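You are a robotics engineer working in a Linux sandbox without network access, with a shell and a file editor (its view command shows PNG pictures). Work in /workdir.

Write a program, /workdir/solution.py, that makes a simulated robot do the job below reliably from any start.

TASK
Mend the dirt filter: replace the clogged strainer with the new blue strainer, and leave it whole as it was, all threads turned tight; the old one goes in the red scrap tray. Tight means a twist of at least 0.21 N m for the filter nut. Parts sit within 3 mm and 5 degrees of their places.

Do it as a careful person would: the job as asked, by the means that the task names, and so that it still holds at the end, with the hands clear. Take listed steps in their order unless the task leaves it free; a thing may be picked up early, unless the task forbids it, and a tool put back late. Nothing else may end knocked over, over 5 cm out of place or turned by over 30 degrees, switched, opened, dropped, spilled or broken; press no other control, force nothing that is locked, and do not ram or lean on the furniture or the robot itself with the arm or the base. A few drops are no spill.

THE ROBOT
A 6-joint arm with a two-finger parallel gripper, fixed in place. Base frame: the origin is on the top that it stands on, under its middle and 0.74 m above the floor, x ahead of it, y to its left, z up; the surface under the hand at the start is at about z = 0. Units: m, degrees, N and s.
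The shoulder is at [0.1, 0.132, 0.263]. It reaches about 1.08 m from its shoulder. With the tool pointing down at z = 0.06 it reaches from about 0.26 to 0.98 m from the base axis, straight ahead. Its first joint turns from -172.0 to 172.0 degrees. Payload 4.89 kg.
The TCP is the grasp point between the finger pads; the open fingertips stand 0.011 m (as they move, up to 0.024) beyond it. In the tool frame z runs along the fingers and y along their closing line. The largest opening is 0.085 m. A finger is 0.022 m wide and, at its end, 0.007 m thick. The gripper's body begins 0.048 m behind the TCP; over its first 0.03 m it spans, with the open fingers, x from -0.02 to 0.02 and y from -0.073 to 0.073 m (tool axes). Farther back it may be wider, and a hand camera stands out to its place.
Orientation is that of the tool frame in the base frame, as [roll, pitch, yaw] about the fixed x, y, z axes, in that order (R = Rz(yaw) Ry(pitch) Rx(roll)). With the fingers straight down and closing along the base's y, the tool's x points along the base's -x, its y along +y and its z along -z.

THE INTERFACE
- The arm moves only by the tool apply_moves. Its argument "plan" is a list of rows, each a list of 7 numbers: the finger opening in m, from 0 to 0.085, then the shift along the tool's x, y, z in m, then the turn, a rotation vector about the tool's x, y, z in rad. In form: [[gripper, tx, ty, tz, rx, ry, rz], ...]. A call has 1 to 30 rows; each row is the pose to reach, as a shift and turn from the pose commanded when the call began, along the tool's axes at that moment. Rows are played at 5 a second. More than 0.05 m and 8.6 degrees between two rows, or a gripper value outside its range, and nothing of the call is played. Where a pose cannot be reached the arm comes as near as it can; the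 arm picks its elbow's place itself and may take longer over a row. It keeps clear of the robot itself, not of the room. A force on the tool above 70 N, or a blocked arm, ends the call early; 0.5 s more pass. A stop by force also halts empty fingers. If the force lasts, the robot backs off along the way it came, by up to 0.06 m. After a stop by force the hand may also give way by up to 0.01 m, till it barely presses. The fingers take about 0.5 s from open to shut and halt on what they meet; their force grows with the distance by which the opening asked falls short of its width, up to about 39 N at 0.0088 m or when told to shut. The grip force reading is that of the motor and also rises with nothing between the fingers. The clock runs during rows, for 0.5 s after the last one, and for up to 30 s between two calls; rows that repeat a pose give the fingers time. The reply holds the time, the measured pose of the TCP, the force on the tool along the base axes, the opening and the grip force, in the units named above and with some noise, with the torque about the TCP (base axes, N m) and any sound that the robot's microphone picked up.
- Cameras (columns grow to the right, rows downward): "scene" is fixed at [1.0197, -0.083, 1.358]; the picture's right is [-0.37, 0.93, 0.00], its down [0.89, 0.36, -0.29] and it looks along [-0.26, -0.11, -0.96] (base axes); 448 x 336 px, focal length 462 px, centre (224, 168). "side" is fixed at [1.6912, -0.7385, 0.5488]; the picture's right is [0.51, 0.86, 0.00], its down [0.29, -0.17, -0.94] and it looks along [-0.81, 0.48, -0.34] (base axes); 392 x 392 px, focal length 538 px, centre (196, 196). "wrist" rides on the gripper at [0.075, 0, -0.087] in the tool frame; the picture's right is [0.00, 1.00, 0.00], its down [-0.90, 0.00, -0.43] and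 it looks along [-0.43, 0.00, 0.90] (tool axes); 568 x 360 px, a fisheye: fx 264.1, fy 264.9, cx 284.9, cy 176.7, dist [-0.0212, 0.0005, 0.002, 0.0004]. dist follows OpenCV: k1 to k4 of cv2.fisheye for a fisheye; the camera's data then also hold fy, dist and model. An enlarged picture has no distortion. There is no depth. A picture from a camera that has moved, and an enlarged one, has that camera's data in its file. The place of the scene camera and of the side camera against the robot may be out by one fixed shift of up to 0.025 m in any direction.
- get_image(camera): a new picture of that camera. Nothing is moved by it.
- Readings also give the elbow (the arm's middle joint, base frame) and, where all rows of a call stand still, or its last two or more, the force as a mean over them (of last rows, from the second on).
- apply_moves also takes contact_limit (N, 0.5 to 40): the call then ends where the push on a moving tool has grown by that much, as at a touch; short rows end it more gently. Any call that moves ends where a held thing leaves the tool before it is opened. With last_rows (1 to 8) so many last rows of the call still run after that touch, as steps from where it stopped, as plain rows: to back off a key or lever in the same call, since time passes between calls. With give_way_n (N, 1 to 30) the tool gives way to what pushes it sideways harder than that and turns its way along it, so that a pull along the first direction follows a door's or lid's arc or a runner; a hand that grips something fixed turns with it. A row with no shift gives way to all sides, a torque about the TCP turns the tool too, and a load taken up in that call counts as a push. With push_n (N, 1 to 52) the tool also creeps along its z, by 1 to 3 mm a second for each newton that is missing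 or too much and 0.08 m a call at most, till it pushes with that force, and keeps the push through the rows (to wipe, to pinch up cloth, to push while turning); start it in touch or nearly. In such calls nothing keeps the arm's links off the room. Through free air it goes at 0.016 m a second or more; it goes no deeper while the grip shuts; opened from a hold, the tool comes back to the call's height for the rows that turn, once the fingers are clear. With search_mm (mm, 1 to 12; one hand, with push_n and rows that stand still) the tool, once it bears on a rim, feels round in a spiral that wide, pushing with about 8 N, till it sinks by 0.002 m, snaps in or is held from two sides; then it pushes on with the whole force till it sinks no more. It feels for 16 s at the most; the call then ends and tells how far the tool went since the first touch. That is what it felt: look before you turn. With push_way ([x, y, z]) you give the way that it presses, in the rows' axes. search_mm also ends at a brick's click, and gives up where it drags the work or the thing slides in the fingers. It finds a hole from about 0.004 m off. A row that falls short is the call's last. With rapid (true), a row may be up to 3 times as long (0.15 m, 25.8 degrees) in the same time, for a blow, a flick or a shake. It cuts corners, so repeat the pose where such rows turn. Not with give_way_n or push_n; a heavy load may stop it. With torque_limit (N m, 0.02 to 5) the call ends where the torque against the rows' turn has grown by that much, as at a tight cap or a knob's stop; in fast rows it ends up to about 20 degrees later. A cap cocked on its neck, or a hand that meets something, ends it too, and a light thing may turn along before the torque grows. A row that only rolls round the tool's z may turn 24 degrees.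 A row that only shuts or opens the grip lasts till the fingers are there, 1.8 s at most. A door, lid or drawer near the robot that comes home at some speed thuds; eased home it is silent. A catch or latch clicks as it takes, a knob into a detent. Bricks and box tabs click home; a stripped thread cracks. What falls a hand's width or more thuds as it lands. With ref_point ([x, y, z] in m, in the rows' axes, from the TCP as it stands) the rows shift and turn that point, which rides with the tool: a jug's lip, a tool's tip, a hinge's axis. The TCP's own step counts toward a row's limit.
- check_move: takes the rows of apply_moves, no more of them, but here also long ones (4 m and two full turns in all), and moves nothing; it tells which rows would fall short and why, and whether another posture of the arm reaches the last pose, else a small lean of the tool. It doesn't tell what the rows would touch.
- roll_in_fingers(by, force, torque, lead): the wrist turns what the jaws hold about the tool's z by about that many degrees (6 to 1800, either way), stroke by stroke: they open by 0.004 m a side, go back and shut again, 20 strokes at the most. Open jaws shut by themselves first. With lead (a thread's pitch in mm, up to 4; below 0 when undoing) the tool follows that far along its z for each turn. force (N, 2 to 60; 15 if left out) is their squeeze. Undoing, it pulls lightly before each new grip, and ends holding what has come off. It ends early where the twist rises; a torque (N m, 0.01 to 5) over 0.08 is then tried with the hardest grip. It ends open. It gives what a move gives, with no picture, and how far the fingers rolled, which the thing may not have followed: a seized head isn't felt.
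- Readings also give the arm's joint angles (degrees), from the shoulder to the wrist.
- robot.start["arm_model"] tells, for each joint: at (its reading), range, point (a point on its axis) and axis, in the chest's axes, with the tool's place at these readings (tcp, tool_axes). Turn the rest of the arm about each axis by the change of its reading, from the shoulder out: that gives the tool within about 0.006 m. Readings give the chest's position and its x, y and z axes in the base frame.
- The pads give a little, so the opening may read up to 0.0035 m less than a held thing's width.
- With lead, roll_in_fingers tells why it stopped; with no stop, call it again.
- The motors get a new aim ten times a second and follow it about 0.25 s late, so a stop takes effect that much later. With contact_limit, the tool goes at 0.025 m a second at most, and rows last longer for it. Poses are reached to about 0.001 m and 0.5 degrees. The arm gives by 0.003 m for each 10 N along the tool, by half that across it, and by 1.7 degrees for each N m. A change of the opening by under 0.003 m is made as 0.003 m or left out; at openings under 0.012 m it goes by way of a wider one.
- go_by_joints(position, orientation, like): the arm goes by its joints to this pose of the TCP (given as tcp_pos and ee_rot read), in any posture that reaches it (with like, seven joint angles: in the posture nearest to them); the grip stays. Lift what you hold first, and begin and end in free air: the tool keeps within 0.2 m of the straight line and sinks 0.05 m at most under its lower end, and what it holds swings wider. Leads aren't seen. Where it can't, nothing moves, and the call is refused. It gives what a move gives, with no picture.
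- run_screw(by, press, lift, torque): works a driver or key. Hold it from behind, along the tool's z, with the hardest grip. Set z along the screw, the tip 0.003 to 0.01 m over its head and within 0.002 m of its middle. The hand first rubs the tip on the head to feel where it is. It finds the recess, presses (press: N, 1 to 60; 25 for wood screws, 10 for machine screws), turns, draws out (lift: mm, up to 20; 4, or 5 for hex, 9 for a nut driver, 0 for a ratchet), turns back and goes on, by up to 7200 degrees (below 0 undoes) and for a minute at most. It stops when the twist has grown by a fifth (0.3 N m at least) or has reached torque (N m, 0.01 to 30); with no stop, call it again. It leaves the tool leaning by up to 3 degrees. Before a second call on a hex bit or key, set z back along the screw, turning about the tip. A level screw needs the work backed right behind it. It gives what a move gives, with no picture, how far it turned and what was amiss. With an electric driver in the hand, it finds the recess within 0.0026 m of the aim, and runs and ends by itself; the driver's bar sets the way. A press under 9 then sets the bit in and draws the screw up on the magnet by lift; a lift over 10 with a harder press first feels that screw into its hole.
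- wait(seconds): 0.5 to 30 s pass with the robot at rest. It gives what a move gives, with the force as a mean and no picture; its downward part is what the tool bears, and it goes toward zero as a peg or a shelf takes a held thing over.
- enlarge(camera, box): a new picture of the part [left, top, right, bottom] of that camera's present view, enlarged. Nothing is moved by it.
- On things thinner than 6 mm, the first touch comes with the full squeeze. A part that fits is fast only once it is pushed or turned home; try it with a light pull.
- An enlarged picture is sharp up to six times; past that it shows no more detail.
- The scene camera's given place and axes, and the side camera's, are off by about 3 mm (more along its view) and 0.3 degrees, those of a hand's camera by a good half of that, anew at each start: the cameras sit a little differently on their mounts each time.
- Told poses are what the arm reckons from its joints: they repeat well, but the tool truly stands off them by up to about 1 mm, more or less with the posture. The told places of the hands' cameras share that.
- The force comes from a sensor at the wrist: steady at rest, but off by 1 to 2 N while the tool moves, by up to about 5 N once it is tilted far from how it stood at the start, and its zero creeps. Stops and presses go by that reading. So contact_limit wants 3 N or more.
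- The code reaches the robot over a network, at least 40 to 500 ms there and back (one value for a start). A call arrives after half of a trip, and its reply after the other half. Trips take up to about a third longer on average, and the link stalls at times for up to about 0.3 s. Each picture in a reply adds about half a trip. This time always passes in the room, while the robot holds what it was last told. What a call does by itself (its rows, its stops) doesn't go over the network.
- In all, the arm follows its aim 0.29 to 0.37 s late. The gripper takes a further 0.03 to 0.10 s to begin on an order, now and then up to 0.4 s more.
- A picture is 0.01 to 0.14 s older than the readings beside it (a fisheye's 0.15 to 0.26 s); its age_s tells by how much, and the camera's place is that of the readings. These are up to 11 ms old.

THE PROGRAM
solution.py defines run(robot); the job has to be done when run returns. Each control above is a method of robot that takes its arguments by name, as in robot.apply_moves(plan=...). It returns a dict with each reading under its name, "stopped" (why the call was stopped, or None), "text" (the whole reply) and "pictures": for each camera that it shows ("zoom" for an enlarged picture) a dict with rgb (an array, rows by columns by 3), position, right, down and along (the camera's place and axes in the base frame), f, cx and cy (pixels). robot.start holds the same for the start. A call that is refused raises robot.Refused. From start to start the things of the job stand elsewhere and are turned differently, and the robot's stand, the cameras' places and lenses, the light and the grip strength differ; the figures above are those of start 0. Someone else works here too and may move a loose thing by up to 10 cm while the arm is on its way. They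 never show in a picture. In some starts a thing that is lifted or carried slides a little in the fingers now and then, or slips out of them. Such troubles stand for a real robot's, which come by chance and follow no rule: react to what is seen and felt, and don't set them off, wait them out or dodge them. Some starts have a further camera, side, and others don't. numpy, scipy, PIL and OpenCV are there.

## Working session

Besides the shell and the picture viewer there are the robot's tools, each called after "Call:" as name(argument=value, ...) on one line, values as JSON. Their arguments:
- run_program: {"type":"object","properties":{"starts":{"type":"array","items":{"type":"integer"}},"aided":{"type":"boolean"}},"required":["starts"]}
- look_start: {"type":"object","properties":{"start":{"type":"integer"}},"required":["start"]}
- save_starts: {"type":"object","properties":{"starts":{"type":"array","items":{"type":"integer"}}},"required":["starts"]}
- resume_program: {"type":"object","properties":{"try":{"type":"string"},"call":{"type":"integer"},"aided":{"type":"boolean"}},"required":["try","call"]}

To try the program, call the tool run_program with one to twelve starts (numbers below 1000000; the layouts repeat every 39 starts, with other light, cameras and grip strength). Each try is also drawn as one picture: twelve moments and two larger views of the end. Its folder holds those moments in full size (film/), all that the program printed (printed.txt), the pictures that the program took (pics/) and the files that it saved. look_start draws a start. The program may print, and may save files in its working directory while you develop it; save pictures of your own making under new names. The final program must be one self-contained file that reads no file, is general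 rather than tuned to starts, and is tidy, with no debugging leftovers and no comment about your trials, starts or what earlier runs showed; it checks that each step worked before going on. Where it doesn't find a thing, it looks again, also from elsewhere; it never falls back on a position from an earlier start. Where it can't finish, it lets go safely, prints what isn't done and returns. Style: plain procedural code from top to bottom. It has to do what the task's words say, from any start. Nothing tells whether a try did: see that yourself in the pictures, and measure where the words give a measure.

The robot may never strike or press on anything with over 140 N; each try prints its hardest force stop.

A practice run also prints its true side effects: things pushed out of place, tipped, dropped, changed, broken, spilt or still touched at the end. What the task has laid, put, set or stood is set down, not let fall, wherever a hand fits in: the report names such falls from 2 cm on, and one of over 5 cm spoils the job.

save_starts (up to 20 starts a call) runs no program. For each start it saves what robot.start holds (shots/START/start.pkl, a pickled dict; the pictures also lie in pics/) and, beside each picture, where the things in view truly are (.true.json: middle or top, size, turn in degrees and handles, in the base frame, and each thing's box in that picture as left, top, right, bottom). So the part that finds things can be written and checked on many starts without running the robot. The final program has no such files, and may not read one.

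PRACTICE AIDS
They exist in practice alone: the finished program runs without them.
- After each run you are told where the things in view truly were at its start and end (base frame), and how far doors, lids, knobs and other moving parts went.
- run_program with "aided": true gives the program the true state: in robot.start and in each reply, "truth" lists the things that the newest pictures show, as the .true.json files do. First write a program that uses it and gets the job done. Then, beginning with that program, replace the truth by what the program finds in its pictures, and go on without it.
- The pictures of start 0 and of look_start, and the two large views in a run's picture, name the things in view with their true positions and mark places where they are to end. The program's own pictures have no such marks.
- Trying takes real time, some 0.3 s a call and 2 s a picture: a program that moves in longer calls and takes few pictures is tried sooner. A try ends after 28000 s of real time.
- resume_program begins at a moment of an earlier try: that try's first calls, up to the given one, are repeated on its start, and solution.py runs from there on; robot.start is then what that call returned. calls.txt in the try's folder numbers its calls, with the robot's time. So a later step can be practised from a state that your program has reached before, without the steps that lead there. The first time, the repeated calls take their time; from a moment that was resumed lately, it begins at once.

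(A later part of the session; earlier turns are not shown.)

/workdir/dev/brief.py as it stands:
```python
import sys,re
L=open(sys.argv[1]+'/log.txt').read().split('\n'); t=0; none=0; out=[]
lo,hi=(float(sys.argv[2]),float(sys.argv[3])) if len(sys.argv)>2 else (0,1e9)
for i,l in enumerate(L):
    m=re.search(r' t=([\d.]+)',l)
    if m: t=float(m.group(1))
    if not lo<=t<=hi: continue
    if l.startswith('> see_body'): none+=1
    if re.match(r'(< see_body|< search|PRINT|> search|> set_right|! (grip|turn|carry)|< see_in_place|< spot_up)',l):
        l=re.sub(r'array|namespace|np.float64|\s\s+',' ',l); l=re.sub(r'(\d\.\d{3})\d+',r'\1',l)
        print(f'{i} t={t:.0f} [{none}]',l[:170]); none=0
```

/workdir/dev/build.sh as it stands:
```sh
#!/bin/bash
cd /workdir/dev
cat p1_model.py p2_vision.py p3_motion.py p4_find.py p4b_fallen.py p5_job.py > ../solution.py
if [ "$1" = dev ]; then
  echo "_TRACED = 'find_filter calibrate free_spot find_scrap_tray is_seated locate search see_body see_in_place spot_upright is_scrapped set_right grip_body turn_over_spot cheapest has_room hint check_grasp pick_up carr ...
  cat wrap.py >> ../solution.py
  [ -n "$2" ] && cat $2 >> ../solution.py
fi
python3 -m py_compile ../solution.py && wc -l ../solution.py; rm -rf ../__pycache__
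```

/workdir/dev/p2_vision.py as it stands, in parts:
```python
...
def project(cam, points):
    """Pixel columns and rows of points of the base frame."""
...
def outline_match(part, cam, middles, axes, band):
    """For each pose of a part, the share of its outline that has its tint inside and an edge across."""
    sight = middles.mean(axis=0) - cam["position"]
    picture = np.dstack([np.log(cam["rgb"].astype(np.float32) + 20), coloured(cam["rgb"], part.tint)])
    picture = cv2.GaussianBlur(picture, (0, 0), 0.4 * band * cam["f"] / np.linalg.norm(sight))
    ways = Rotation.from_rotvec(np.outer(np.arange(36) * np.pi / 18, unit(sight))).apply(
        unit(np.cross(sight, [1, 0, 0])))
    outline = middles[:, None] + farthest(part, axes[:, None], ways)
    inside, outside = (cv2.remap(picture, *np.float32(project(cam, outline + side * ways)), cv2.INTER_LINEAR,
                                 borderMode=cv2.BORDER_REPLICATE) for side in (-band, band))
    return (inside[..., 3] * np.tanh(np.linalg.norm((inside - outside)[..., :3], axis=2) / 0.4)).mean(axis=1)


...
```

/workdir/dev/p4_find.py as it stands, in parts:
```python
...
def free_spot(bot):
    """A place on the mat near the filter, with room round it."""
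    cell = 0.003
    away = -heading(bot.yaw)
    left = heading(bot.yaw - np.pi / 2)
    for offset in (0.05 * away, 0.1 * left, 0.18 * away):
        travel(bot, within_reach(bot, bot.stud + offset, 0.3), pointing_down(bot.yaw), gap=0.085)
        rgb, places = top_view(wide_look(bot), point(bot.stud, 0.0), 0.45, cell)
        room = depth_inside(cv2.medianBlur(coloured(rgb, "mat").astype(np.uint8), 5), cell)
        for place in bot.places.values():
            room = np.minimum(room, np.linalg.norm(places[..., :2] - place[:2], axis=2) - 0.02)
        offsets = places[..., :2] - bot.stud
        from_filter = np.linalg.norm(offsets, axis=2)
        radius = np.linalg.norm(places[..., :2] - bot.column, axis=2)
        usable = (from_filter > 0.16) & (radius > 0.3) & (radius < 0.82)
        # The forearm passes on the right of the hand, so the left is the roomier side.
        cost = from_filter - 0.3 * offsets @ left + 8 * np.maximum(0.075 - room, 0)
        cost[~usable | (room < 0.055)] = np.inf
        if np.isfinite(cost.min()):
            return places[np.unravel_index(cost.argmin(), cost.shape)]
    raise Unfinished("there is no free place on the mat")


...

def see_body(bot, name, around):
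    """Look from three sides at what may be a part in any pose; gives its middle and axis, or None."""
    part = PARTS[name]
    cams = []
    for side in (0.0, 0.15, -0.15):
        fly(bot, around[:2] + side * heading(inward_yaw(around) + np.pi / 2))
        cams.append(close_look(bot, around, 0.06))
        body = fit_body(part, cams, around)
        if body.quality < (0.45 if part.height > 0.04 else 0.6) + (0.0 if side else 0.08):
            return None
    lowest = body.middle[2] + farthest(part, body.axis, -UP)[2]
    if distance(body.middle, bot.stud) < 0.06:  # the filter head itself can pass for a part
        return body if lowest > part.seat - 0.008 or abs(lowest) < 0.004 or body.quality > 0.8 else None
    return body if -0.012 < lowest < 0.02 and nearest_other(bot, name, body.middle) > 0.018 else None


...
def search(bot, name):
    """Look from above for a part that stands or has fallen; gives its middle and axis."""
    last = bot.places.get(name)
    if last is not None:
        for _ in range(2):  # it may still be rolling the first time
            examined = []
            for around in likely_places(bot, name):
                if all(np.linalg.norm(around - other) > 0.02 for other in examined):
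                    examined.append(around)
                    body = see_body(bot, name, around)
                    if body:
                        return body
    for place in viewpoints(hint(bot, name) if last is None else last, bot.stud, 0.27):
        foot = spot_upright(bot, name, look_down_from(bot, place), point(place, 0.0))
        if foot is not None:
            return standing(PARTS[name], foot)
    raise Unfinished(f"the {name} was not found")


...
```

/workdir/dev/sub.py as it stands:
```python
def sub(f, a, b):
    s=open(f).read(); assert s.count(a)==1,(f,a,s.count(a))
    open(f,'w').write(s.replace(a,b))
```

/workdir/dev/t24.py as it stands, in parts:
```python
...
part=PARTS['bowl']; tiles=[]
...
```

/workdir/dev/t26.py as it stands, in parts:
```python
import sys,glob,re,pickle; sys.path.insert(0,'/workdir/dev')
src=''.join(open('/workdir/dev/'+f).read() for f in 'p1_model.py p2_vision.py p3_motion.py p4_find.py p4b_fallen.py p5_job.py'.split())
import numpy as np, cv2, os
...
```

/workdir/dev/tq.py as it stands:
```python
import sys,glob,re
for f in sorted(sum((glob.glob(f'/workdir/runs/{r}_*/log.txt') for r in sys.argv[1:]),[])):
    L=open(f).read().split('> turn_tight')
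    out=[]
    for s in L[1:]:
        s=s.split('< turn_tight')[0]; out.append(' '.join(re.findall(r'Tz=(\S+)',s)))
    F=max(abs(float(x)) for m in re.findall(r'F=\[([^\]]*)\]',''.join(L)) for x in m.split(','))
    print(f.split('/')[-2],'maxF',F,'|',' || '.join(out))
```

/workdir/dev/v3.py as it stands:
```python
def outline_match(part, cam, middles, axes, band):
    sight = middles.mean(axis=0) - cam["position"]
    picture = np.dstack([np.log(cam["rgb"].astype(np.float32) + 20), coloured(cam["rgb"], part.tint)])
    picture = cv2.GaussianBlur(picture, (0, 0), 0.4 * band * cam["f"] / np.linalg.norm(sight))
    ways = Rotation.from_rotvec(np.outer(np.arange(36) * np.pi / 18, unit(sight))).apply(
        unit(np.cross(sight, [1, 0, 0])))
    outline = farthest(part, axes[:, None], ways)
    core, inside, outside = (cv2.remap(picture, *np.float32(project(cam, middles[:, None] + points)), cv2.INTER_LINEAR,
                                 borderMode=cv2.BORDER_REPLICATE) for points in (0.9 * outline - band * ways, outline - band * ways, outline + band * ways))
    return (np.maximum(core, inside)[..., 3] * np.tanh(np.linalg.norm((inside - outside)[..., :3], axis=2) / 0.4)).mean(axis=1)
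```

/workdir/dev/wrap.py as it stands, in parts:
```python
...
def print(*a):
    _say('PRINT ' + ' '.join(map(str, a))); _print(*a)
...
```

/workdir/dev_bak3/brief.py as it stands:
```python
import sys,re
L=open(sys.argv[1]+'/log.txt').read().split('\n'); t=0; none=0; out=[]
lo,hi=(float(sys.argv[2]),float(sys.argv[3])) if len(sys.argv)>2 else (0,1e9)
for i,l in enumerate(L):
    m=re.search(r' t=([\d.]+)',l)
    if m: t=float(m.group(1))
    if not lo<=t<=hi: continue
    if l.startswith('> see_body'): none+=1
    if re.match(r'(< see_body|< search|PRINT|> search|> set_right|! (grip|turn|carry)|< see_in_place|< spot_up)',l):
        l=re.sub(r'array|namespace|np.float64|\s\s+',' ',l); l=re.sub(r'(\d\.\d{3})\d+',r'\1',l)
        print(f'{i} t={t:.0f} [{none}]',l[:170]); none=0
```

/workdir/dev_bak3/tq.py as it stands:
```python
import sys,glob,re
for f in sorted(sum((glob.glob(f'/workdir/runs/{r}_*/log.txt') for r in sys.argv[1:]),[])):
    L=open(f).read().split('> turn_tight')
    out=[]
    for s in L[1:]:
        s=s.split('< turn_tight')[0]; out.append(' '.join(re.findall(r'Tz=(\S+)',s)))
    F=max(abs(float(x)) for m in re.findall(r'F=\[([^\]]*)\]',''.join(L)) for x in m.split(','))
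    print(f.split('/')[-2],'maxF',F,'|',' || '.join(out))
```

View /tmp/m.png

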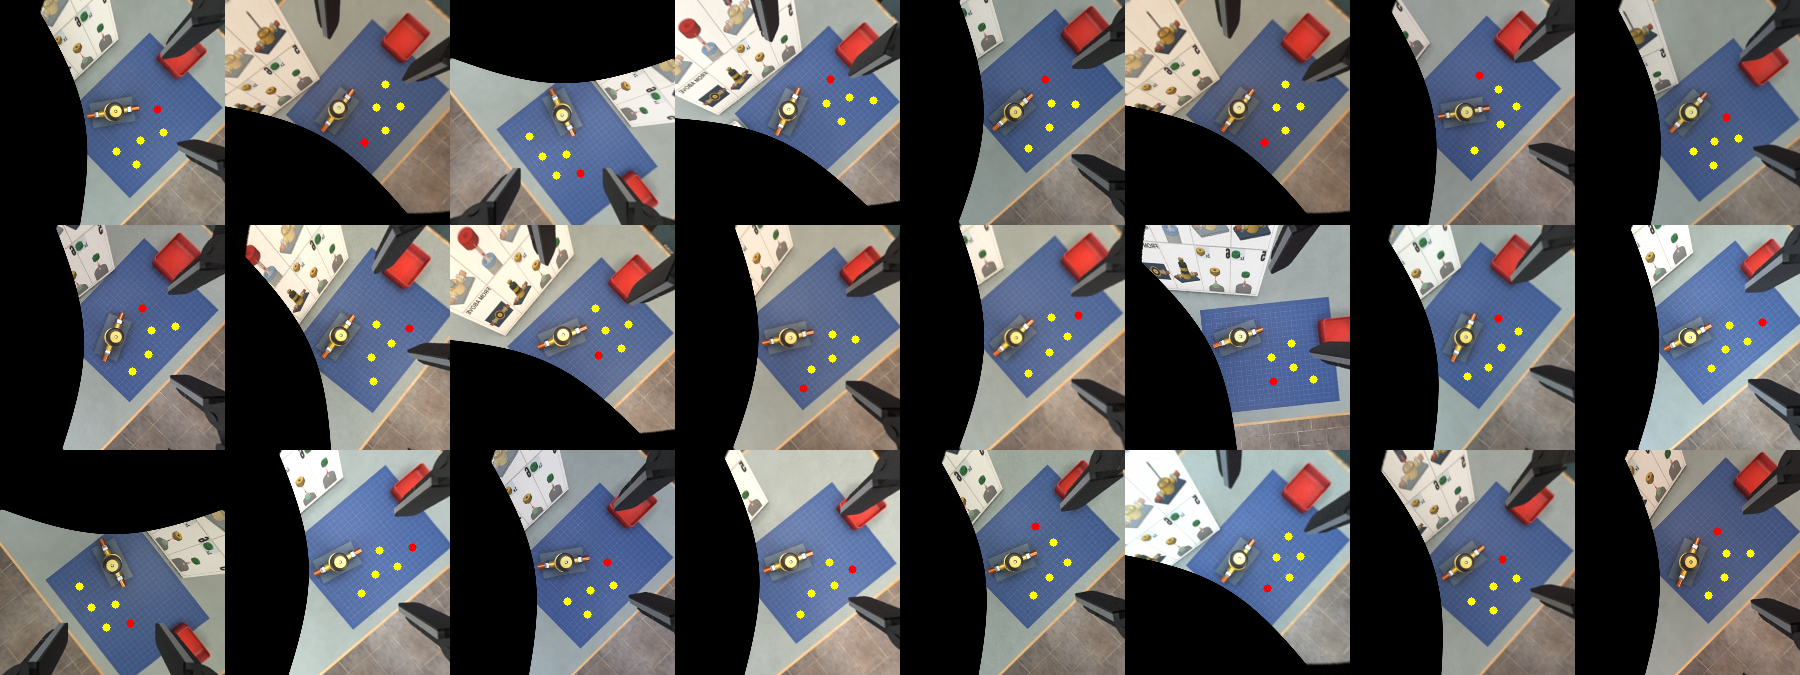

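```bash
cd /workdir && rm -rf dev_bak3 && mkdir -p dev/bak3 && cp dev/p*.py dev/bak3/ && python3 - <<'EOF'
import sys; sys.path.insert(0,'dev')
from sub import sub
print(open('dev/sub.py').read())
EOF
cd /workdir/dev && python3 - <<'EOF'
from sub import sub
sub('p2_vision.py','''    inside, outside = (cv2.remap(picture, *np.float32(project(cam, outline + side * ways)), cv2.INTER_LINEAR,
                                 borderMode=cv2.BORDER_REPLICATE) for side in (-band, band))
    return (inside[..., 3] * np.tanh(np.linalg.norm((inside - outside)[..., :3], axis=2) / 0.4)).mean(axis=1)
''','''    core, inside, outside = (
        cv2.remap(picture, *np.float32(project(cam, outline + side * ways)), cv2.INTER_LINEAR,
                  borderMode=cv2.BORDER_REPLICATE) for side in (-band - 0.06 * part.height, -band, band))
    tinted = np.maximum(core, inside)[..., 3]  # the very edge of a glossy part takes on the colour round it
    return (tinted * np.tanh(np.linalg.norm((inside - outside)[..., :3], axis=2) / 0.4)).mean(axis=1)
''')
sub('p4_find.py','cost = from_filter - 0.3 * offsets @ left','cost = from_filter - 0.85 * offsets @ left')
sub('p4_find.py','''def see_body(bot, name, around):''','''def see_body(bot, name, around, least):''')
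sub('p4_find.py','''        if body.quality < (0.45 if part.height > 0.04 else 0.6) + (0.0 if side else 0.08):''','''        if body.quality < least + (0.0 if part.height > 0.04 else 0.12) + (0.0 if side else 0.08):''')
sub('p4_find.py','''        for _ in range(2):  # it may still be rolling the first time''','''        for least in (0.6, 0.48):  # it may still be rolling the first time, or lie half hidden''')
sub('p4_find.py','''see_body(bot, name, around)
''','''see_body(bot, name, around, least)
''')
EOF
cd /workdir && python3 dev/t26.py && python3 dev/t24.py && dev/build.sh dev && grep -h "leant\|rammed" runs/0{16,19,22}*/log.txt | wc -l;  grep -l "leant\|rammed" runs/0{16,19,22}*/log.txt
```

```text
def sub(f, a, b):
    s=open(f).read(); assert s.count(a)==1,(f,a,s.count(a))
    open(f,'w').write(s.replace(a,b))

min leaflet dist (4 parts): [0.19 0.21 0.21 0.23 0.23 0.23 0.24 0.24 0.25 0.25 0.25 0.25 0.26 0.26
 0.26 0.26 0.27 0.27 0.28 0.28 0.28 0.29 0.3  0.3  0.31 0.31 0.31 0.33
 0.33 0.34 0.34 0.34 0.35 0.35 0.39] 
 max from filter 0.31 mean 0.185 nan [0 0 0 0 0]
243 [0.6694 0.0189 0.0258] [ 0.1775  0.9815 -0.0712] 0.91 -0.0035714806842426818
246 [0.6693 0.0187 0.0257] [ 0.1779  0.9838 -0.0224] 0.91 -0.0023821549173036888
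249 [0.669  0.0186 0.0278] [ 0.1774  0.984  -0.0158] 0.85 -0.00011493796367255046
309 [0.6687 0.0189 0.0274] [ 0.1806  0.9798 -0.0863] 0.9 -0.002291360442015642
312 [0.6693 0.0187 0.0267] [ 0.1746  0.9834 -0.0486] 0.91 -0.002097736066764142
315 [0.669  0.0185 0.0278] [ 0.1798  0.9828 -0.0411] 0.85 -0.0007494867092749415
1387 ../solution.py
2
runs/022_start85/log.txt
```

Call:
run_program(starts=[87,85,117,118,119,120,121,122,123,124,126,127], aided=true)

```text
start 87: the program ran to its end; ended at 504 s after 356 calls; force stops 0; side effects: none; picture: runs/023_start87/film.png
truly, at the start (base frame, m): filter head middle [0.494, -0.087, 0.066], turned 170.0 degrees; blue strainer middle [0.278, 0.095, 0.027], turned 164.0 degrees; filter bowl middle [0.494, -0.087, 0.08], turned 170.0 degrees; seal collar middle [0.494, -0.087, 0.118], turned 170.0 degrees; filter nut middle [0.494, -0.087, 0.131], turned 170.0 degrees; scrap top [0.754, -0.307, 0.004], turned 136.0 degrees; dirt filter leaflet middle [0.298, -0.303, 0.133], turned 137.0 degrees
truly, at the end (base frame, m): filter head middle [0.494, -0.087, 0.066], turned 170.0 degrees; blue strainer middle [0.494, -0.088, 0.069], turned 164.0 degrees; filter bowl middle [0.493, -0.087, 0.08], turned 170.0 degrees; seal collar middle [0.493, -0.087, 0.118], turned 170.0 degrees; filter nut middle [0.494, -0.087, 0.131], turned 6.0 degrees; clogged strainer middle [0.752, -0.307, 0.027], turned 170.0 degrees; scrap top [0.754, -0.307, 0.004], turned 136.0 degrees; dirt filter leaflet middle [0.298, -0.303, 0.133], turned 137.0 degrees
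the nut did not lie squarely in the fingers; trying again
the nut slipped out of the fingers; trying again
Done: the blue strainer is in, the nut is tight and the clogged strainer is in the scrap tray.

start 85: the program ran to its end; ended at 576 s after 322 calls; force stops 0; side effects: none; picture: runs/023_start85/film.png
truly, at the start (base frame, m): filter head middle [0.002, 0.544, 0.066], turned -116.0 degrees; blue strainer middle [-0.064, 0.334, 0.027], turned -115.0 degrees; filter bowl middle [0.002, 0.544, 0.08], turned -116.0 degrees; seal collar middle [0.002, 0.544, 0.118], turned -116.0 degrees; filter nut middle [0.002, 0.544, 0.131], turned -116.0 degrees; scrap top [0.275, 0.864, 0.004], turned -128.0 degrees; spares tray middle [-0.064, 0.334, 0.007], turned -115.0 degrees; dirt filter leaflet middle [0.226, 0.379, 0.133], turned -128.0 degrees
truly, at the end (base frame, m): filter head middle [0.002, 0.544, 0.066], turned -116.0 degrees; blue strainer middle [0.002, 0.544, 0.069], turned -115.0 degrees; filter bowl middle [0.001, 0.544, 0.08], turned -112.0 degrees; filter nut middle [0.002, 0.544, 0.131], turned -63.0 degrees; clogged strainer middle [0.274, 0.863, 0.027], turned -112.0 degrees; scrap top [0.275, 0.865, 0.004], turned -128.0 degrees; dirt filter leaflet middle [0.226, 0.379, 0.133], turned -128.0 degrees; spares tray middle [-0.064, 0.334, 0.007], turned -115.0 degrees
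Done: the blue strainer is in, the nut is tight and the clogged strainer is in the scrap tray.

start 117: the program ran to its end; ended at 546 s after 347 calls; force stops 0; side effects: none; picture: runs/023_start117/film.png
truly, at the start (base frame, m): filter head middle [0.639, -0.105, 0.066], turned 170.0 degrees; blue strainer middle [0.399, 0.005, 0.027], turned 137.0 degrees; filter bowl middle [0.639, -0.105, 0.08], turned 170.0 degrees; seal collar middle [0.639, -0.105, 0.118], turned 170.0 degrees; filter nut middle [0.639, -0.105, 0.131], turned 170.0 degrees; scrap top [0.847, -0.398, 0.004], turned 134.0 degrees; dirt filter leaflet middle [0.301, -0.273, 0.133], turned 128.0 degrees; spares tray middle [0.399, 0.005, 0.007], turned 137.0 degrees
truly, at the end (base frame, m): filter head middle [0.639, -0.105, 0.066], turned 170.0 degrees; blue strainer middle [0.64, -0.106, 0.069], turned 136.0 degrees; filter bowl middle [0.639, -0.105, 0.08], turned 170.0 degrees; seal collar middle [0.639, -0.105, 0.118], turned 170.0 degrees; filter nut middle [0.639, -0.105, 0.131], turned -166.0 degrees; clogged strainer middle [0.845, -0.397, 0.027], turned 169.0 degrees; scrap top [0.847, -0.398, 0.004], turned 134.0 degrees; spares tray middle [0.399, 0.005, 0.007], turned 137.0 degrees
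the fingers did not close on the ring magnet; trying again
Done: the blue strainer is in, the nut is tight and the clogged strainer is in the scrap tray.

start 118: the program ran to its end; ended at 463 s after 321 calls; force stops 0; side effects: none; picture: runs/023_start118/film.png
truly, at the start (base frame, m): filter head middle [0.607, -0.089, 0.066], turned 133.0 degrees; blue strainer middle [0.368, 0.099, 0.027], turned 144.0 degrees; filter bowl middle [0.607, -0.089, 0.08], turned 133.0 degrees; seal collar middle [0.607, -0.089, 0.118], turned 133.0 degrees; filter nut middle [0.607, -0.089, 0.131], turned 133.0 degrees; scrap top [0.892, -0.277, 0.004], turned 141.0 degrees; spares tray middle [0.368, 0.099, 0.007], turned 144.0 degrees
truly, at the end (base frame, m): filter head middle [0.607, -0.089, 0.066], turned 133.0 degrees; blue strainer middle [0.608, -0.089, 0.069], turned 144.0 degrees; filter bowl middle [0.607, -0.089, 0.08], turned 131.0 degrees; seal collar middle [0.607, -0.089, 0.118], turned 132.0 degrees; filter nut middle [0.607, -0.089, 0.131], turned -168.0 degrees; clogged strainer middle [0.89, -0.275, 0.027], turned 132.0 degrees; scrap top [0.892, -0.277, 0.004], turned 141.0 degrees; dirt filter leaflet middle [0.34, -0.204, 0.133], turned 155.0 degrees
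Done: the blue strainer is in, the nut is tight and the clogged strainer is in the scrap tray.

start 119: the program ran to its end; ended at 594 s after 358 calls; force stops 0; side effects: none; picture: runs/023_start119/film.png
truly, at the start (base frame, m): filter head middle [0.571, -0.015, 0.066], turned 111.0 degrees; blue strainer middle [0.35, 0.082, 0.027], turned 126.0 degrees; filter bowl middle [0.571, -0.015, 0.08], turned 111.0 degrees; seal collar middle [0.571, -0.015, 0.118], turned 111.0 degrees; filter nut middle [0.571, -0.015, 0.131], turned 111.0 degrees; scrap top [0.815, -0.318, 0.004], turned 134.0 degrees; spares tray middle [0.35, 0.082, 0.007], turned 126.0 degrees
truly, at the end (base frame, m): filter head middle [0.571, -0.014, 0.066], turned 111.0 degrees; blue strainer middle [0.571, -0.015, 0.069], turned 126.0 degrees; filter bowl middle [0.572, -0.015, 0.08], turned 133.0 degrees; seal collar middle [0.571, -0.015, 0.118], turned 111.0 degrees; filter nut middle [0.571, -0.014, 0.131], turned 155.0 degrees; clogged strainer middle [0.814, -0.317, 0.027], turned 111.0 degrees; scrap top [0.815, -0.318, 0.004], turned 134.0 degrees; dirt filter leaflet middle [0.356, -0.233, 0.133], turned 142.0 degrees; spares tray middle [0.35, 0.081, 0.007], turned 126.0 degrees
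Done: the blue strainer is in, the nut is tight and the clogged strainer is in the scrap tray.

start 120: the program ran to its end; ended at 505 s after 335 calls; force stops 0; side effects: none; picture: runs/023_start120/film.png
truly, at the start (base frame, m): filter head middle [0.45, -0.19, 0.066], turned 127.0 degrees; blue strainer middle [0.3, -0.016, 0.027], turned 119.0 degrees; filter bowl middle [0.45, -0.19, 0.08], turned 127.0 degrees; seal collar middle [0.45, -0.19, 0.118], turned 127.0 degrees; filter nut middle [0.45, -0.19, 0.131], turned 127.0 degrees; scrap top [0.711, -0.463, 0.004], turned 129.0 degrees; spares tray middle [0.3, -0.016, 0.007], turned 119.0 degrees; dirt filter leaflet middle [0.291, -0.394, 0.133], turned 127.0 degrees
truly, at the end (base frame, m): filter head middle [0.451, -0.189, 0.066], turned 127.0 degrees; blue strainer middle [0.45, -0.19, 0.069], turned 120.0 degrees; filter bowl middle [0.451, -0.19, 0.08], turned 127.0 degrees; seal collar middle [0.451, -0.189, 0.118], turned 135.0 degrees; filter nut middle [0.451, -0.189, 0.131], turned 171.0 degrees; clogged strainer middle [0.711, -0.461, 0.027], turned 119.0 degrees; scrap top [0.712, -0.463, 0.004], turned 129.0 degrees; dirt filter leaflet middle [0.291, -0.394, 0.133], turned 127.0 degrees; spares tray middle [0.3, -0.016, 0.007], turned 119.0 degrees
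the ring magnet slipped out of the fingers; trying again
Done: the blue strainer is in, the nut is tight and the clogged strainer is in the scrap tray.

start 121: the program ran to its end; ended at 639 s after 426 calls; force stops 0; side effects: none; picture: runs/023_start121/film.png
truly, at the start (base frame, m): filter head middle [0.253, -0.534, 0.066], turned 157.0 degrees; blue strainer middle [0.01, -0.355, 0.027], turned 124.0 degrees; filter bowl middle [0.253, -0.534, 0.08], turned 157.0 degrees; seal collar middle [0.253, -0.534, 0.118], turned 157.0 degrees; filter nut middle [0.253, -0.534, 0.131], turned 157.0 degrees; scrap top [0.522, -0.755, 0.004], turned 137.0 degrees; dirt filter leaflet middle [0.092, -0.764, 0.133], turned 130.0 degrees; spares tray middle [0.01, -0.355, 0.007], turned 124.0 degrees
truly, at the end (base frame, m): filter head middle [0.253, -0.534, 0.066], turned 157.0 degrees; blue strainer middle [0.253, -0.534, 0.069], turned 124.0 degrees; filter bowl middle [0.253, -0.534, 0.08], turned 159.0 degrees; seal collar middle [0.253, -0.534, 0.118], turned 151.0 degrees; filter nut middle [0.253, -0.534, 0.131], turned -136.0 degrees; clogged strainer middle [0.521, -0.755, 0.027], turned 159.0 degrees; scrap top [0.522, -0.755, 0.004], turned 137.0 degrees; dirt filter leaflet middle [0.092, -0.764, 0.133], turned 130.0 degrees
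the ring magnet slipped out of the fingers; trying again
the ring magnet slipped out of the fingers; trying again
the hand met something on its way down to the ring magnet; trying again
Done: the blue strainer is in, the nut is tight and the clogged strainer is in the scrap tray.

start 122: the program ran to its end; ended at 546 s after 330 calls; force stops 0; side effects: none; picture: runs/023_start122/film.png
truly, at the start (base frame, m): filter head middle [0.509, 0.0, 0.066], turned 167.0 degrees; blue strainer middle [0.27, 0.114, 0.027], turned 143.0 degrees; filter bowl middle [0.509, 0.0, 0.08], turned 167.0 degrees; seal collar middle [0.509, 0.0, 0.118], turned 167.0 degrees; filter nut middle [0.509, 0.0, 0.131], turned 167.0 degrees; scrap top [0.801, -0.255, 0.004], turned 140.0 degrees; dirt filter leaflet middle [0.328, -0.254, 0.133], turned 127.0 degrees; red scrap tray middle [0.801, -0.255, 0.015], turned 140.0 degrees
truly, at the end (base frame, m): filter head middle [0.509, 0.001, 0.066], turned 167.0 degrees; blue strainer middle [0.509, 0.0, 0.069], turned 134.0 degrees; filter bowl middle [0.509, 0.001, 0.08], turned 166.0 degrees; seal collar middle [0.509, 0.0, 0.118], turned 154.0 degrees; filter nut middle [0.509, 0.001, 0.131], turned -163.0 degrees; clogged strainer middle [0.799, -0.255, 0.027], turned 166.0 degrees; scrap top [0.802, -0.255, 0.004], turned 140.0 degrees; dirt filter leaflet middle [0.328, -0.254, 0.133], turned 127.0 degrees; spares tray middle [0.27, 0.114, 0.007], turned 143.0 degrees
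Done: the blue strainer is in, the nut is tight and the clogged strainer is in the scrap tray.

start 123: the program ran to its end; ended at 733 s after 467 calls; force stops 0; side effects: none; picture: runs/023_start123/film.png
truly, at the start (base frame, m): filter head middle [0.606, 0.001, 0.066], turned 138.0 degrees; blue strainer middle [0.377, 0.043, 0.027], turned 134.0 degrees; filter bowl middle [0.606, 0.001, 0.08], turned 138.0 degrees; seal collar middle [0.606, 0.001, 0.118], turned 138.0 degrees; filter nut middle [0.606, 0.001, 0.131], turned 138.0 degrees; scrap top [0.884, -0.307, 0.004], turned 139.0 degrees; spares tray middle [0.377, 0.043, 0.007], turned 134.0 degrees
truly, at the end (base frame, m): filter head middle [0.606, 0.001, 0.066], turned 138.0 degrees; blue strainer middle [0.606, 0.001, 0.069], turned 135.0 degrees; filter bowl middle [0.606, 0.001, 0.08], turned 136.0 degrees; seal collar middle [0.606, 0.001, 0.118], turned 147.0 degrees; filter nut middle [0.606, 0.001, 0.131], turned 156.0 degrees; clogged strainer middle [0.88, -0.306, 0.027], turned 135.0 degrees; scrap top [0.884, -0.307, 0.004], turned 139.0 degrees; spares tray middle [0.377, 0.043, 0.007], turned 134.0 degrees; dirt filter leaflet middle [0.343, -0.24, 0.133], turned 145.0 degrees
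the nut slipped out of the fingers; trying again
the nut slipped out of the fingers; trying again
Done: the blue strainer is in, the nut is tight and the clogged strainer is in the scrap tray.

start 124: the program ran to its end; ended at 784 s after 507 calls; force stops 0; side effects: none; picture: runs/023_start124/film.png
truly, at the start (base frame, m): filter head middle [0.002, 0.544, 0.066], turned -116.0 degrees; blue strainer middle [-0.064, 0.334, 0.027], turned -115.0 degrees; filter bowl middle [0.002, 0.544, 0.08], turned -116.0 degrees; seal collar middle [0.002, 0.544, 0.118], turned -116.0 degrees; filter nut middle [0.002, 0.544, 0.131], turned -116.0 degrees; scrap top [0.275, 0.864, 0.004], turned -128.0 degrees; spares tray middle [-0.064, 0.334, 0.007], turned -115.0 degrees; dirt filter leaflet middle [0.226, 0.379, 0.133], turned -128.0 degrees
truly, at the end (base frame, m): filter head middle [0.002, 0.544, 0.066], turned -116.0 degrees; blue strainer middle [0.002, 0.543, 0.069], turned -115.0 degrees; filter bowl middle [0.002, 0.544, 0.08], turned 9.0 degrees; seal collar middle [0.001, 0.544, 0.118], turned -112.0 degrees; filter nut middle [0.002, 0.544, 0.131], turned -64.0 degrees; clogged strainer middle [0.273, 0.862, 0.027], turned -115.0 degrees; scrap top [0.275, 0.865, 0.004], turned -128.0 degrees; dirt filter leaflet middle [0.226, 0.379, 0.133], turned -128.0 degrees; spares tray middle [-0.065, 0.333, 0.007], turned -115.0 degrees
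the bowl slipped out of the fingers; trying again
the bowl slipped out of the fingers; trying again
Done: the blue strainer is in, the nut is tight and the clogged strainer is in the scrap tray.

start 126: the program ran to its end; ended at 477 s after 328 calls; force stops 0; side effects: none; picture: runs/023_start126/film.png
truly, at the start (base frame, m): filter head middle [0.494, -0.087, 0.066], turned 170.0 degrees; blue strainer middle [0.278, 0.095, 0.027], turned 164.0 degrees; filter bowl middle [0.494, -0.087, 0.08], turned 170.0 degrees; seal collar middle [0.494, -0.087, 0.118], turned 170.0 degrees; filter nut middle [0.494, -0.087, 0.131], turned 170.0 degrees; scrap top [0.754, -0.307, 0.004], turned 136.0 degrees; spares tray middle [0.278, 0.095, 0.007], turned 164.0 degrees
truly, at the end (base frame, m): filter head middle [0.493, -0.087, 0.066], turned 170.0 degrees; blue strainer middle [0.494, -0.088, 0.069], turned 164.0 degrees; filter bowl middle [0.493, -0.087, 0.08], turned 170.0 degrees; seal collar middle [0.493, -0.087, 0.118], turned 170.0 degrees; filter nut middle [0.493, -0.087, 0.131], turned -129.0 degrees; clogged strainer middle [0.753, -0.307, 0.027], turned 170.0 degrees; scrap top [0.754, -0.307, 0.004], turned 136.0 degrees; dirt filter leaflet middle [0.298, -0.303, 0.133], turned 137.0 degrees
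Done: the blue strainer is in, the nut is tight and the clogged strainer is in the scrap tray.

start 127: the program ran to its end; ended at 462 s after 311 calls; force stops 0; side effects: none; picture: runs/023_start127/film.png
truly, at the start (base frame, m): filter head middle [0.617, -0.056, 0.066], turned 159.0 degrees; blue strainer middle [0.394, 0.077, 0.027], turned 134.0 degrees; filter bowl middle [0.617, -0.056, 0.08], turned 159.0 degrees; seal collar middle [0.617, -0.056, 0.118], turned 159.0 degrees; filter nut middle [0.617, -0.056, 0.131], turned 159.0 degrees; scrap top [0.897, -0.268, 0.004], turned 141.0 degrees; spares tray middle [0.394, 0.077, 0.007], turned 134.0 degrees
truly, at the end (base frame, m): filter head middle [0.617, -0.056, 0.066], turned 159.0 degrees; blue strainer middle [0.617, -0.056, 0.069], turned 131.0 degrees; filter bowl middle [0.617, -0.056, 0.08], turned 159.0 degrees; seal collar middle [0.617, -0.056, 0.118], turned 155.0 degrees; filter nut middle [0.617, -0.056, 0.131], turned -162.0 degrees; clogged strainer middle [0.896, -0.268, 0.027], turned 159.0 degrees; scrap top [0.897, -0.268, 0.004], turned 141.0 degrees; dirt filter leaflet middle [0.327, -0.205, 0.133], turned 132.0 degrees; spares tray middle [0.394, 0.077, 0.007], turned 134.0 degrees
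Done: the blue strainer is in, the nut is tight and the clogged strainer is in the scrap tray.
```

```bash
cd /workdir && python3 dev/tq.py 023; grep -l "leant\|rammed\|crack" runs/023*/log.txt; python3 dev/brief.py runs/023_start121 | sed -n 8,32p | cut -c1-150; mkdir -p dev/bak4; cp dev/p*.py dev/bak4/
```

```text
023_start117 maxF 8.1 | -0.01 0.17 0.23 0.35 0.39 -0.02
023_start118 maxF 9.1 | 0.0 -0.03 0.12 0.05 -0.05 0.11 0.18 0.21 0.28 0.3 0.39 0.42 0.0
023_start119 maxF 8.4 | 0.01 -0.03 0.02 -0.05 -0.09 0.13 0.16 0.23 0.29 0.33 0.4 0.46 0.01
023_start120 maxF 8.8 | 0.07 0.15 0.24 0.26 0.35 0.41 0.47 0.01
023_start121 maxF 6.25 | 0.0 -0.04 0.19 0.28 0.36 0.43 0.0
023_start122 maxF 8.6 | -0.01 0.0 -0.07 0.11 0.18 0.22 0.26 0.34 0.38 0.43 0.53 0.02
023_start123 maxF 8.7 | -0.1 0.14 0.19 0.24 0.3 0.37 0.44 -0.02
023_start124 maxF 8.4 | 0.03 0.24 0.29 0.34 0.44 0.51 0.0
023_start126 maxF 8.6 | -0.07 0.06 -0.06 0.13 0.13 0.21 0.25 0.32 0.39 0.4 0.52 0.01
023_start127 maxF 7.5 | -0.01 -0.01 -0.04 0.36 0.4 -0.02
023_start85 maxF 8.1 | -0.02 -0.05 0.01 -0.07 0.12 0.07 0.17 0.2 0.31 0.3 0.39 0.45 0.0
023_start87 maxF 8.8 | -0.04 0.14 0.21 0.25 0.34 0.37 0.46 0.0
189 t=195 [0] ! carry: Mishap the ring magnet slipped out of the fingers
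191 t=195 [0] PRINT the ring magnet slipped out of the fingers; trying again
196 t=196 [0] > search ['ring magnet']
207 t=210 [1] < see_body  (middle= ([ 0.373, -0.529, 0.006]), axis= ([-0.108, 0.06 , 0.992]), quality=0.935) 
208 t=210 [0] < search  (middle= ([ 0.373, -0.529, 0.006]), axis= ([-0.108, 0.06 , 0.992]), quality=0.935) 
211 t=210 [0] > set_right ['ring magnet']
232 t=238 [0] ! turn_over_spot: Mishap the ring magnet slipped out of the fingers
235 t=238 [0] PRINT the ring magnet slipped out of the fingers; trying again
240 t=240 [0] > search ['ring magnet']
251 t=255 [1] < see_body  (middle= ([ 0.369, -0.531, 0.006]), axis= ([ 0.157, -0.013, -0.987]), quality=0.915) 
252 t=255 [0] < search  (middle= ([ 0.369, -0.531, 0.006]), axis= ([ 0.157, -0.013, -0.987]), quality=0.915) 
255 t=255 [0] > set_right ['ring magnet']
272 t=278 [0] ! grip_body: Mishap the hand met something on its way down to the ring magnet
275 t=278 [0] PRINT the hand met something on its way down to the ring magnet; trying again
280 t=280 [0] > search ['ring magnet']
291 t=295 [1] < see_body  (middle= ([ 0.369, -0.532, 0.007]), axis= ([ 0.178, 0.020, -0.983]), quality=0.925) 
292 t=295 [0] < search  (middle= ([ 0.369, -0.532, 0.007]), axis= ([ 0.178, 0.020, -0.983]), quality=0.925) 
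295 t=295 [0] > set_right ['ring magnet']
336 t=342 [0] < see_in_place [ 0.562 -0.527 0.000] 
362 t=358 [0] < see_in_place [ 0.562 -0.528 0.000] 
377 t=369 [0] < see_in_place [ 0.253 -0.533 0.046] 
403 t=389 [0] < see_in_place [ 0.520 -0.755 0.003] 
409 t=392 [0] > search ['blue strainer']
418 t=398 [0] < spot_upright [ 0.009 -0.354 0.003] 
419 t=398 [0] < search  (middle= ([ 0.009, -0.354, 0.026]), axis= ([0., 0., 1.])) 
```

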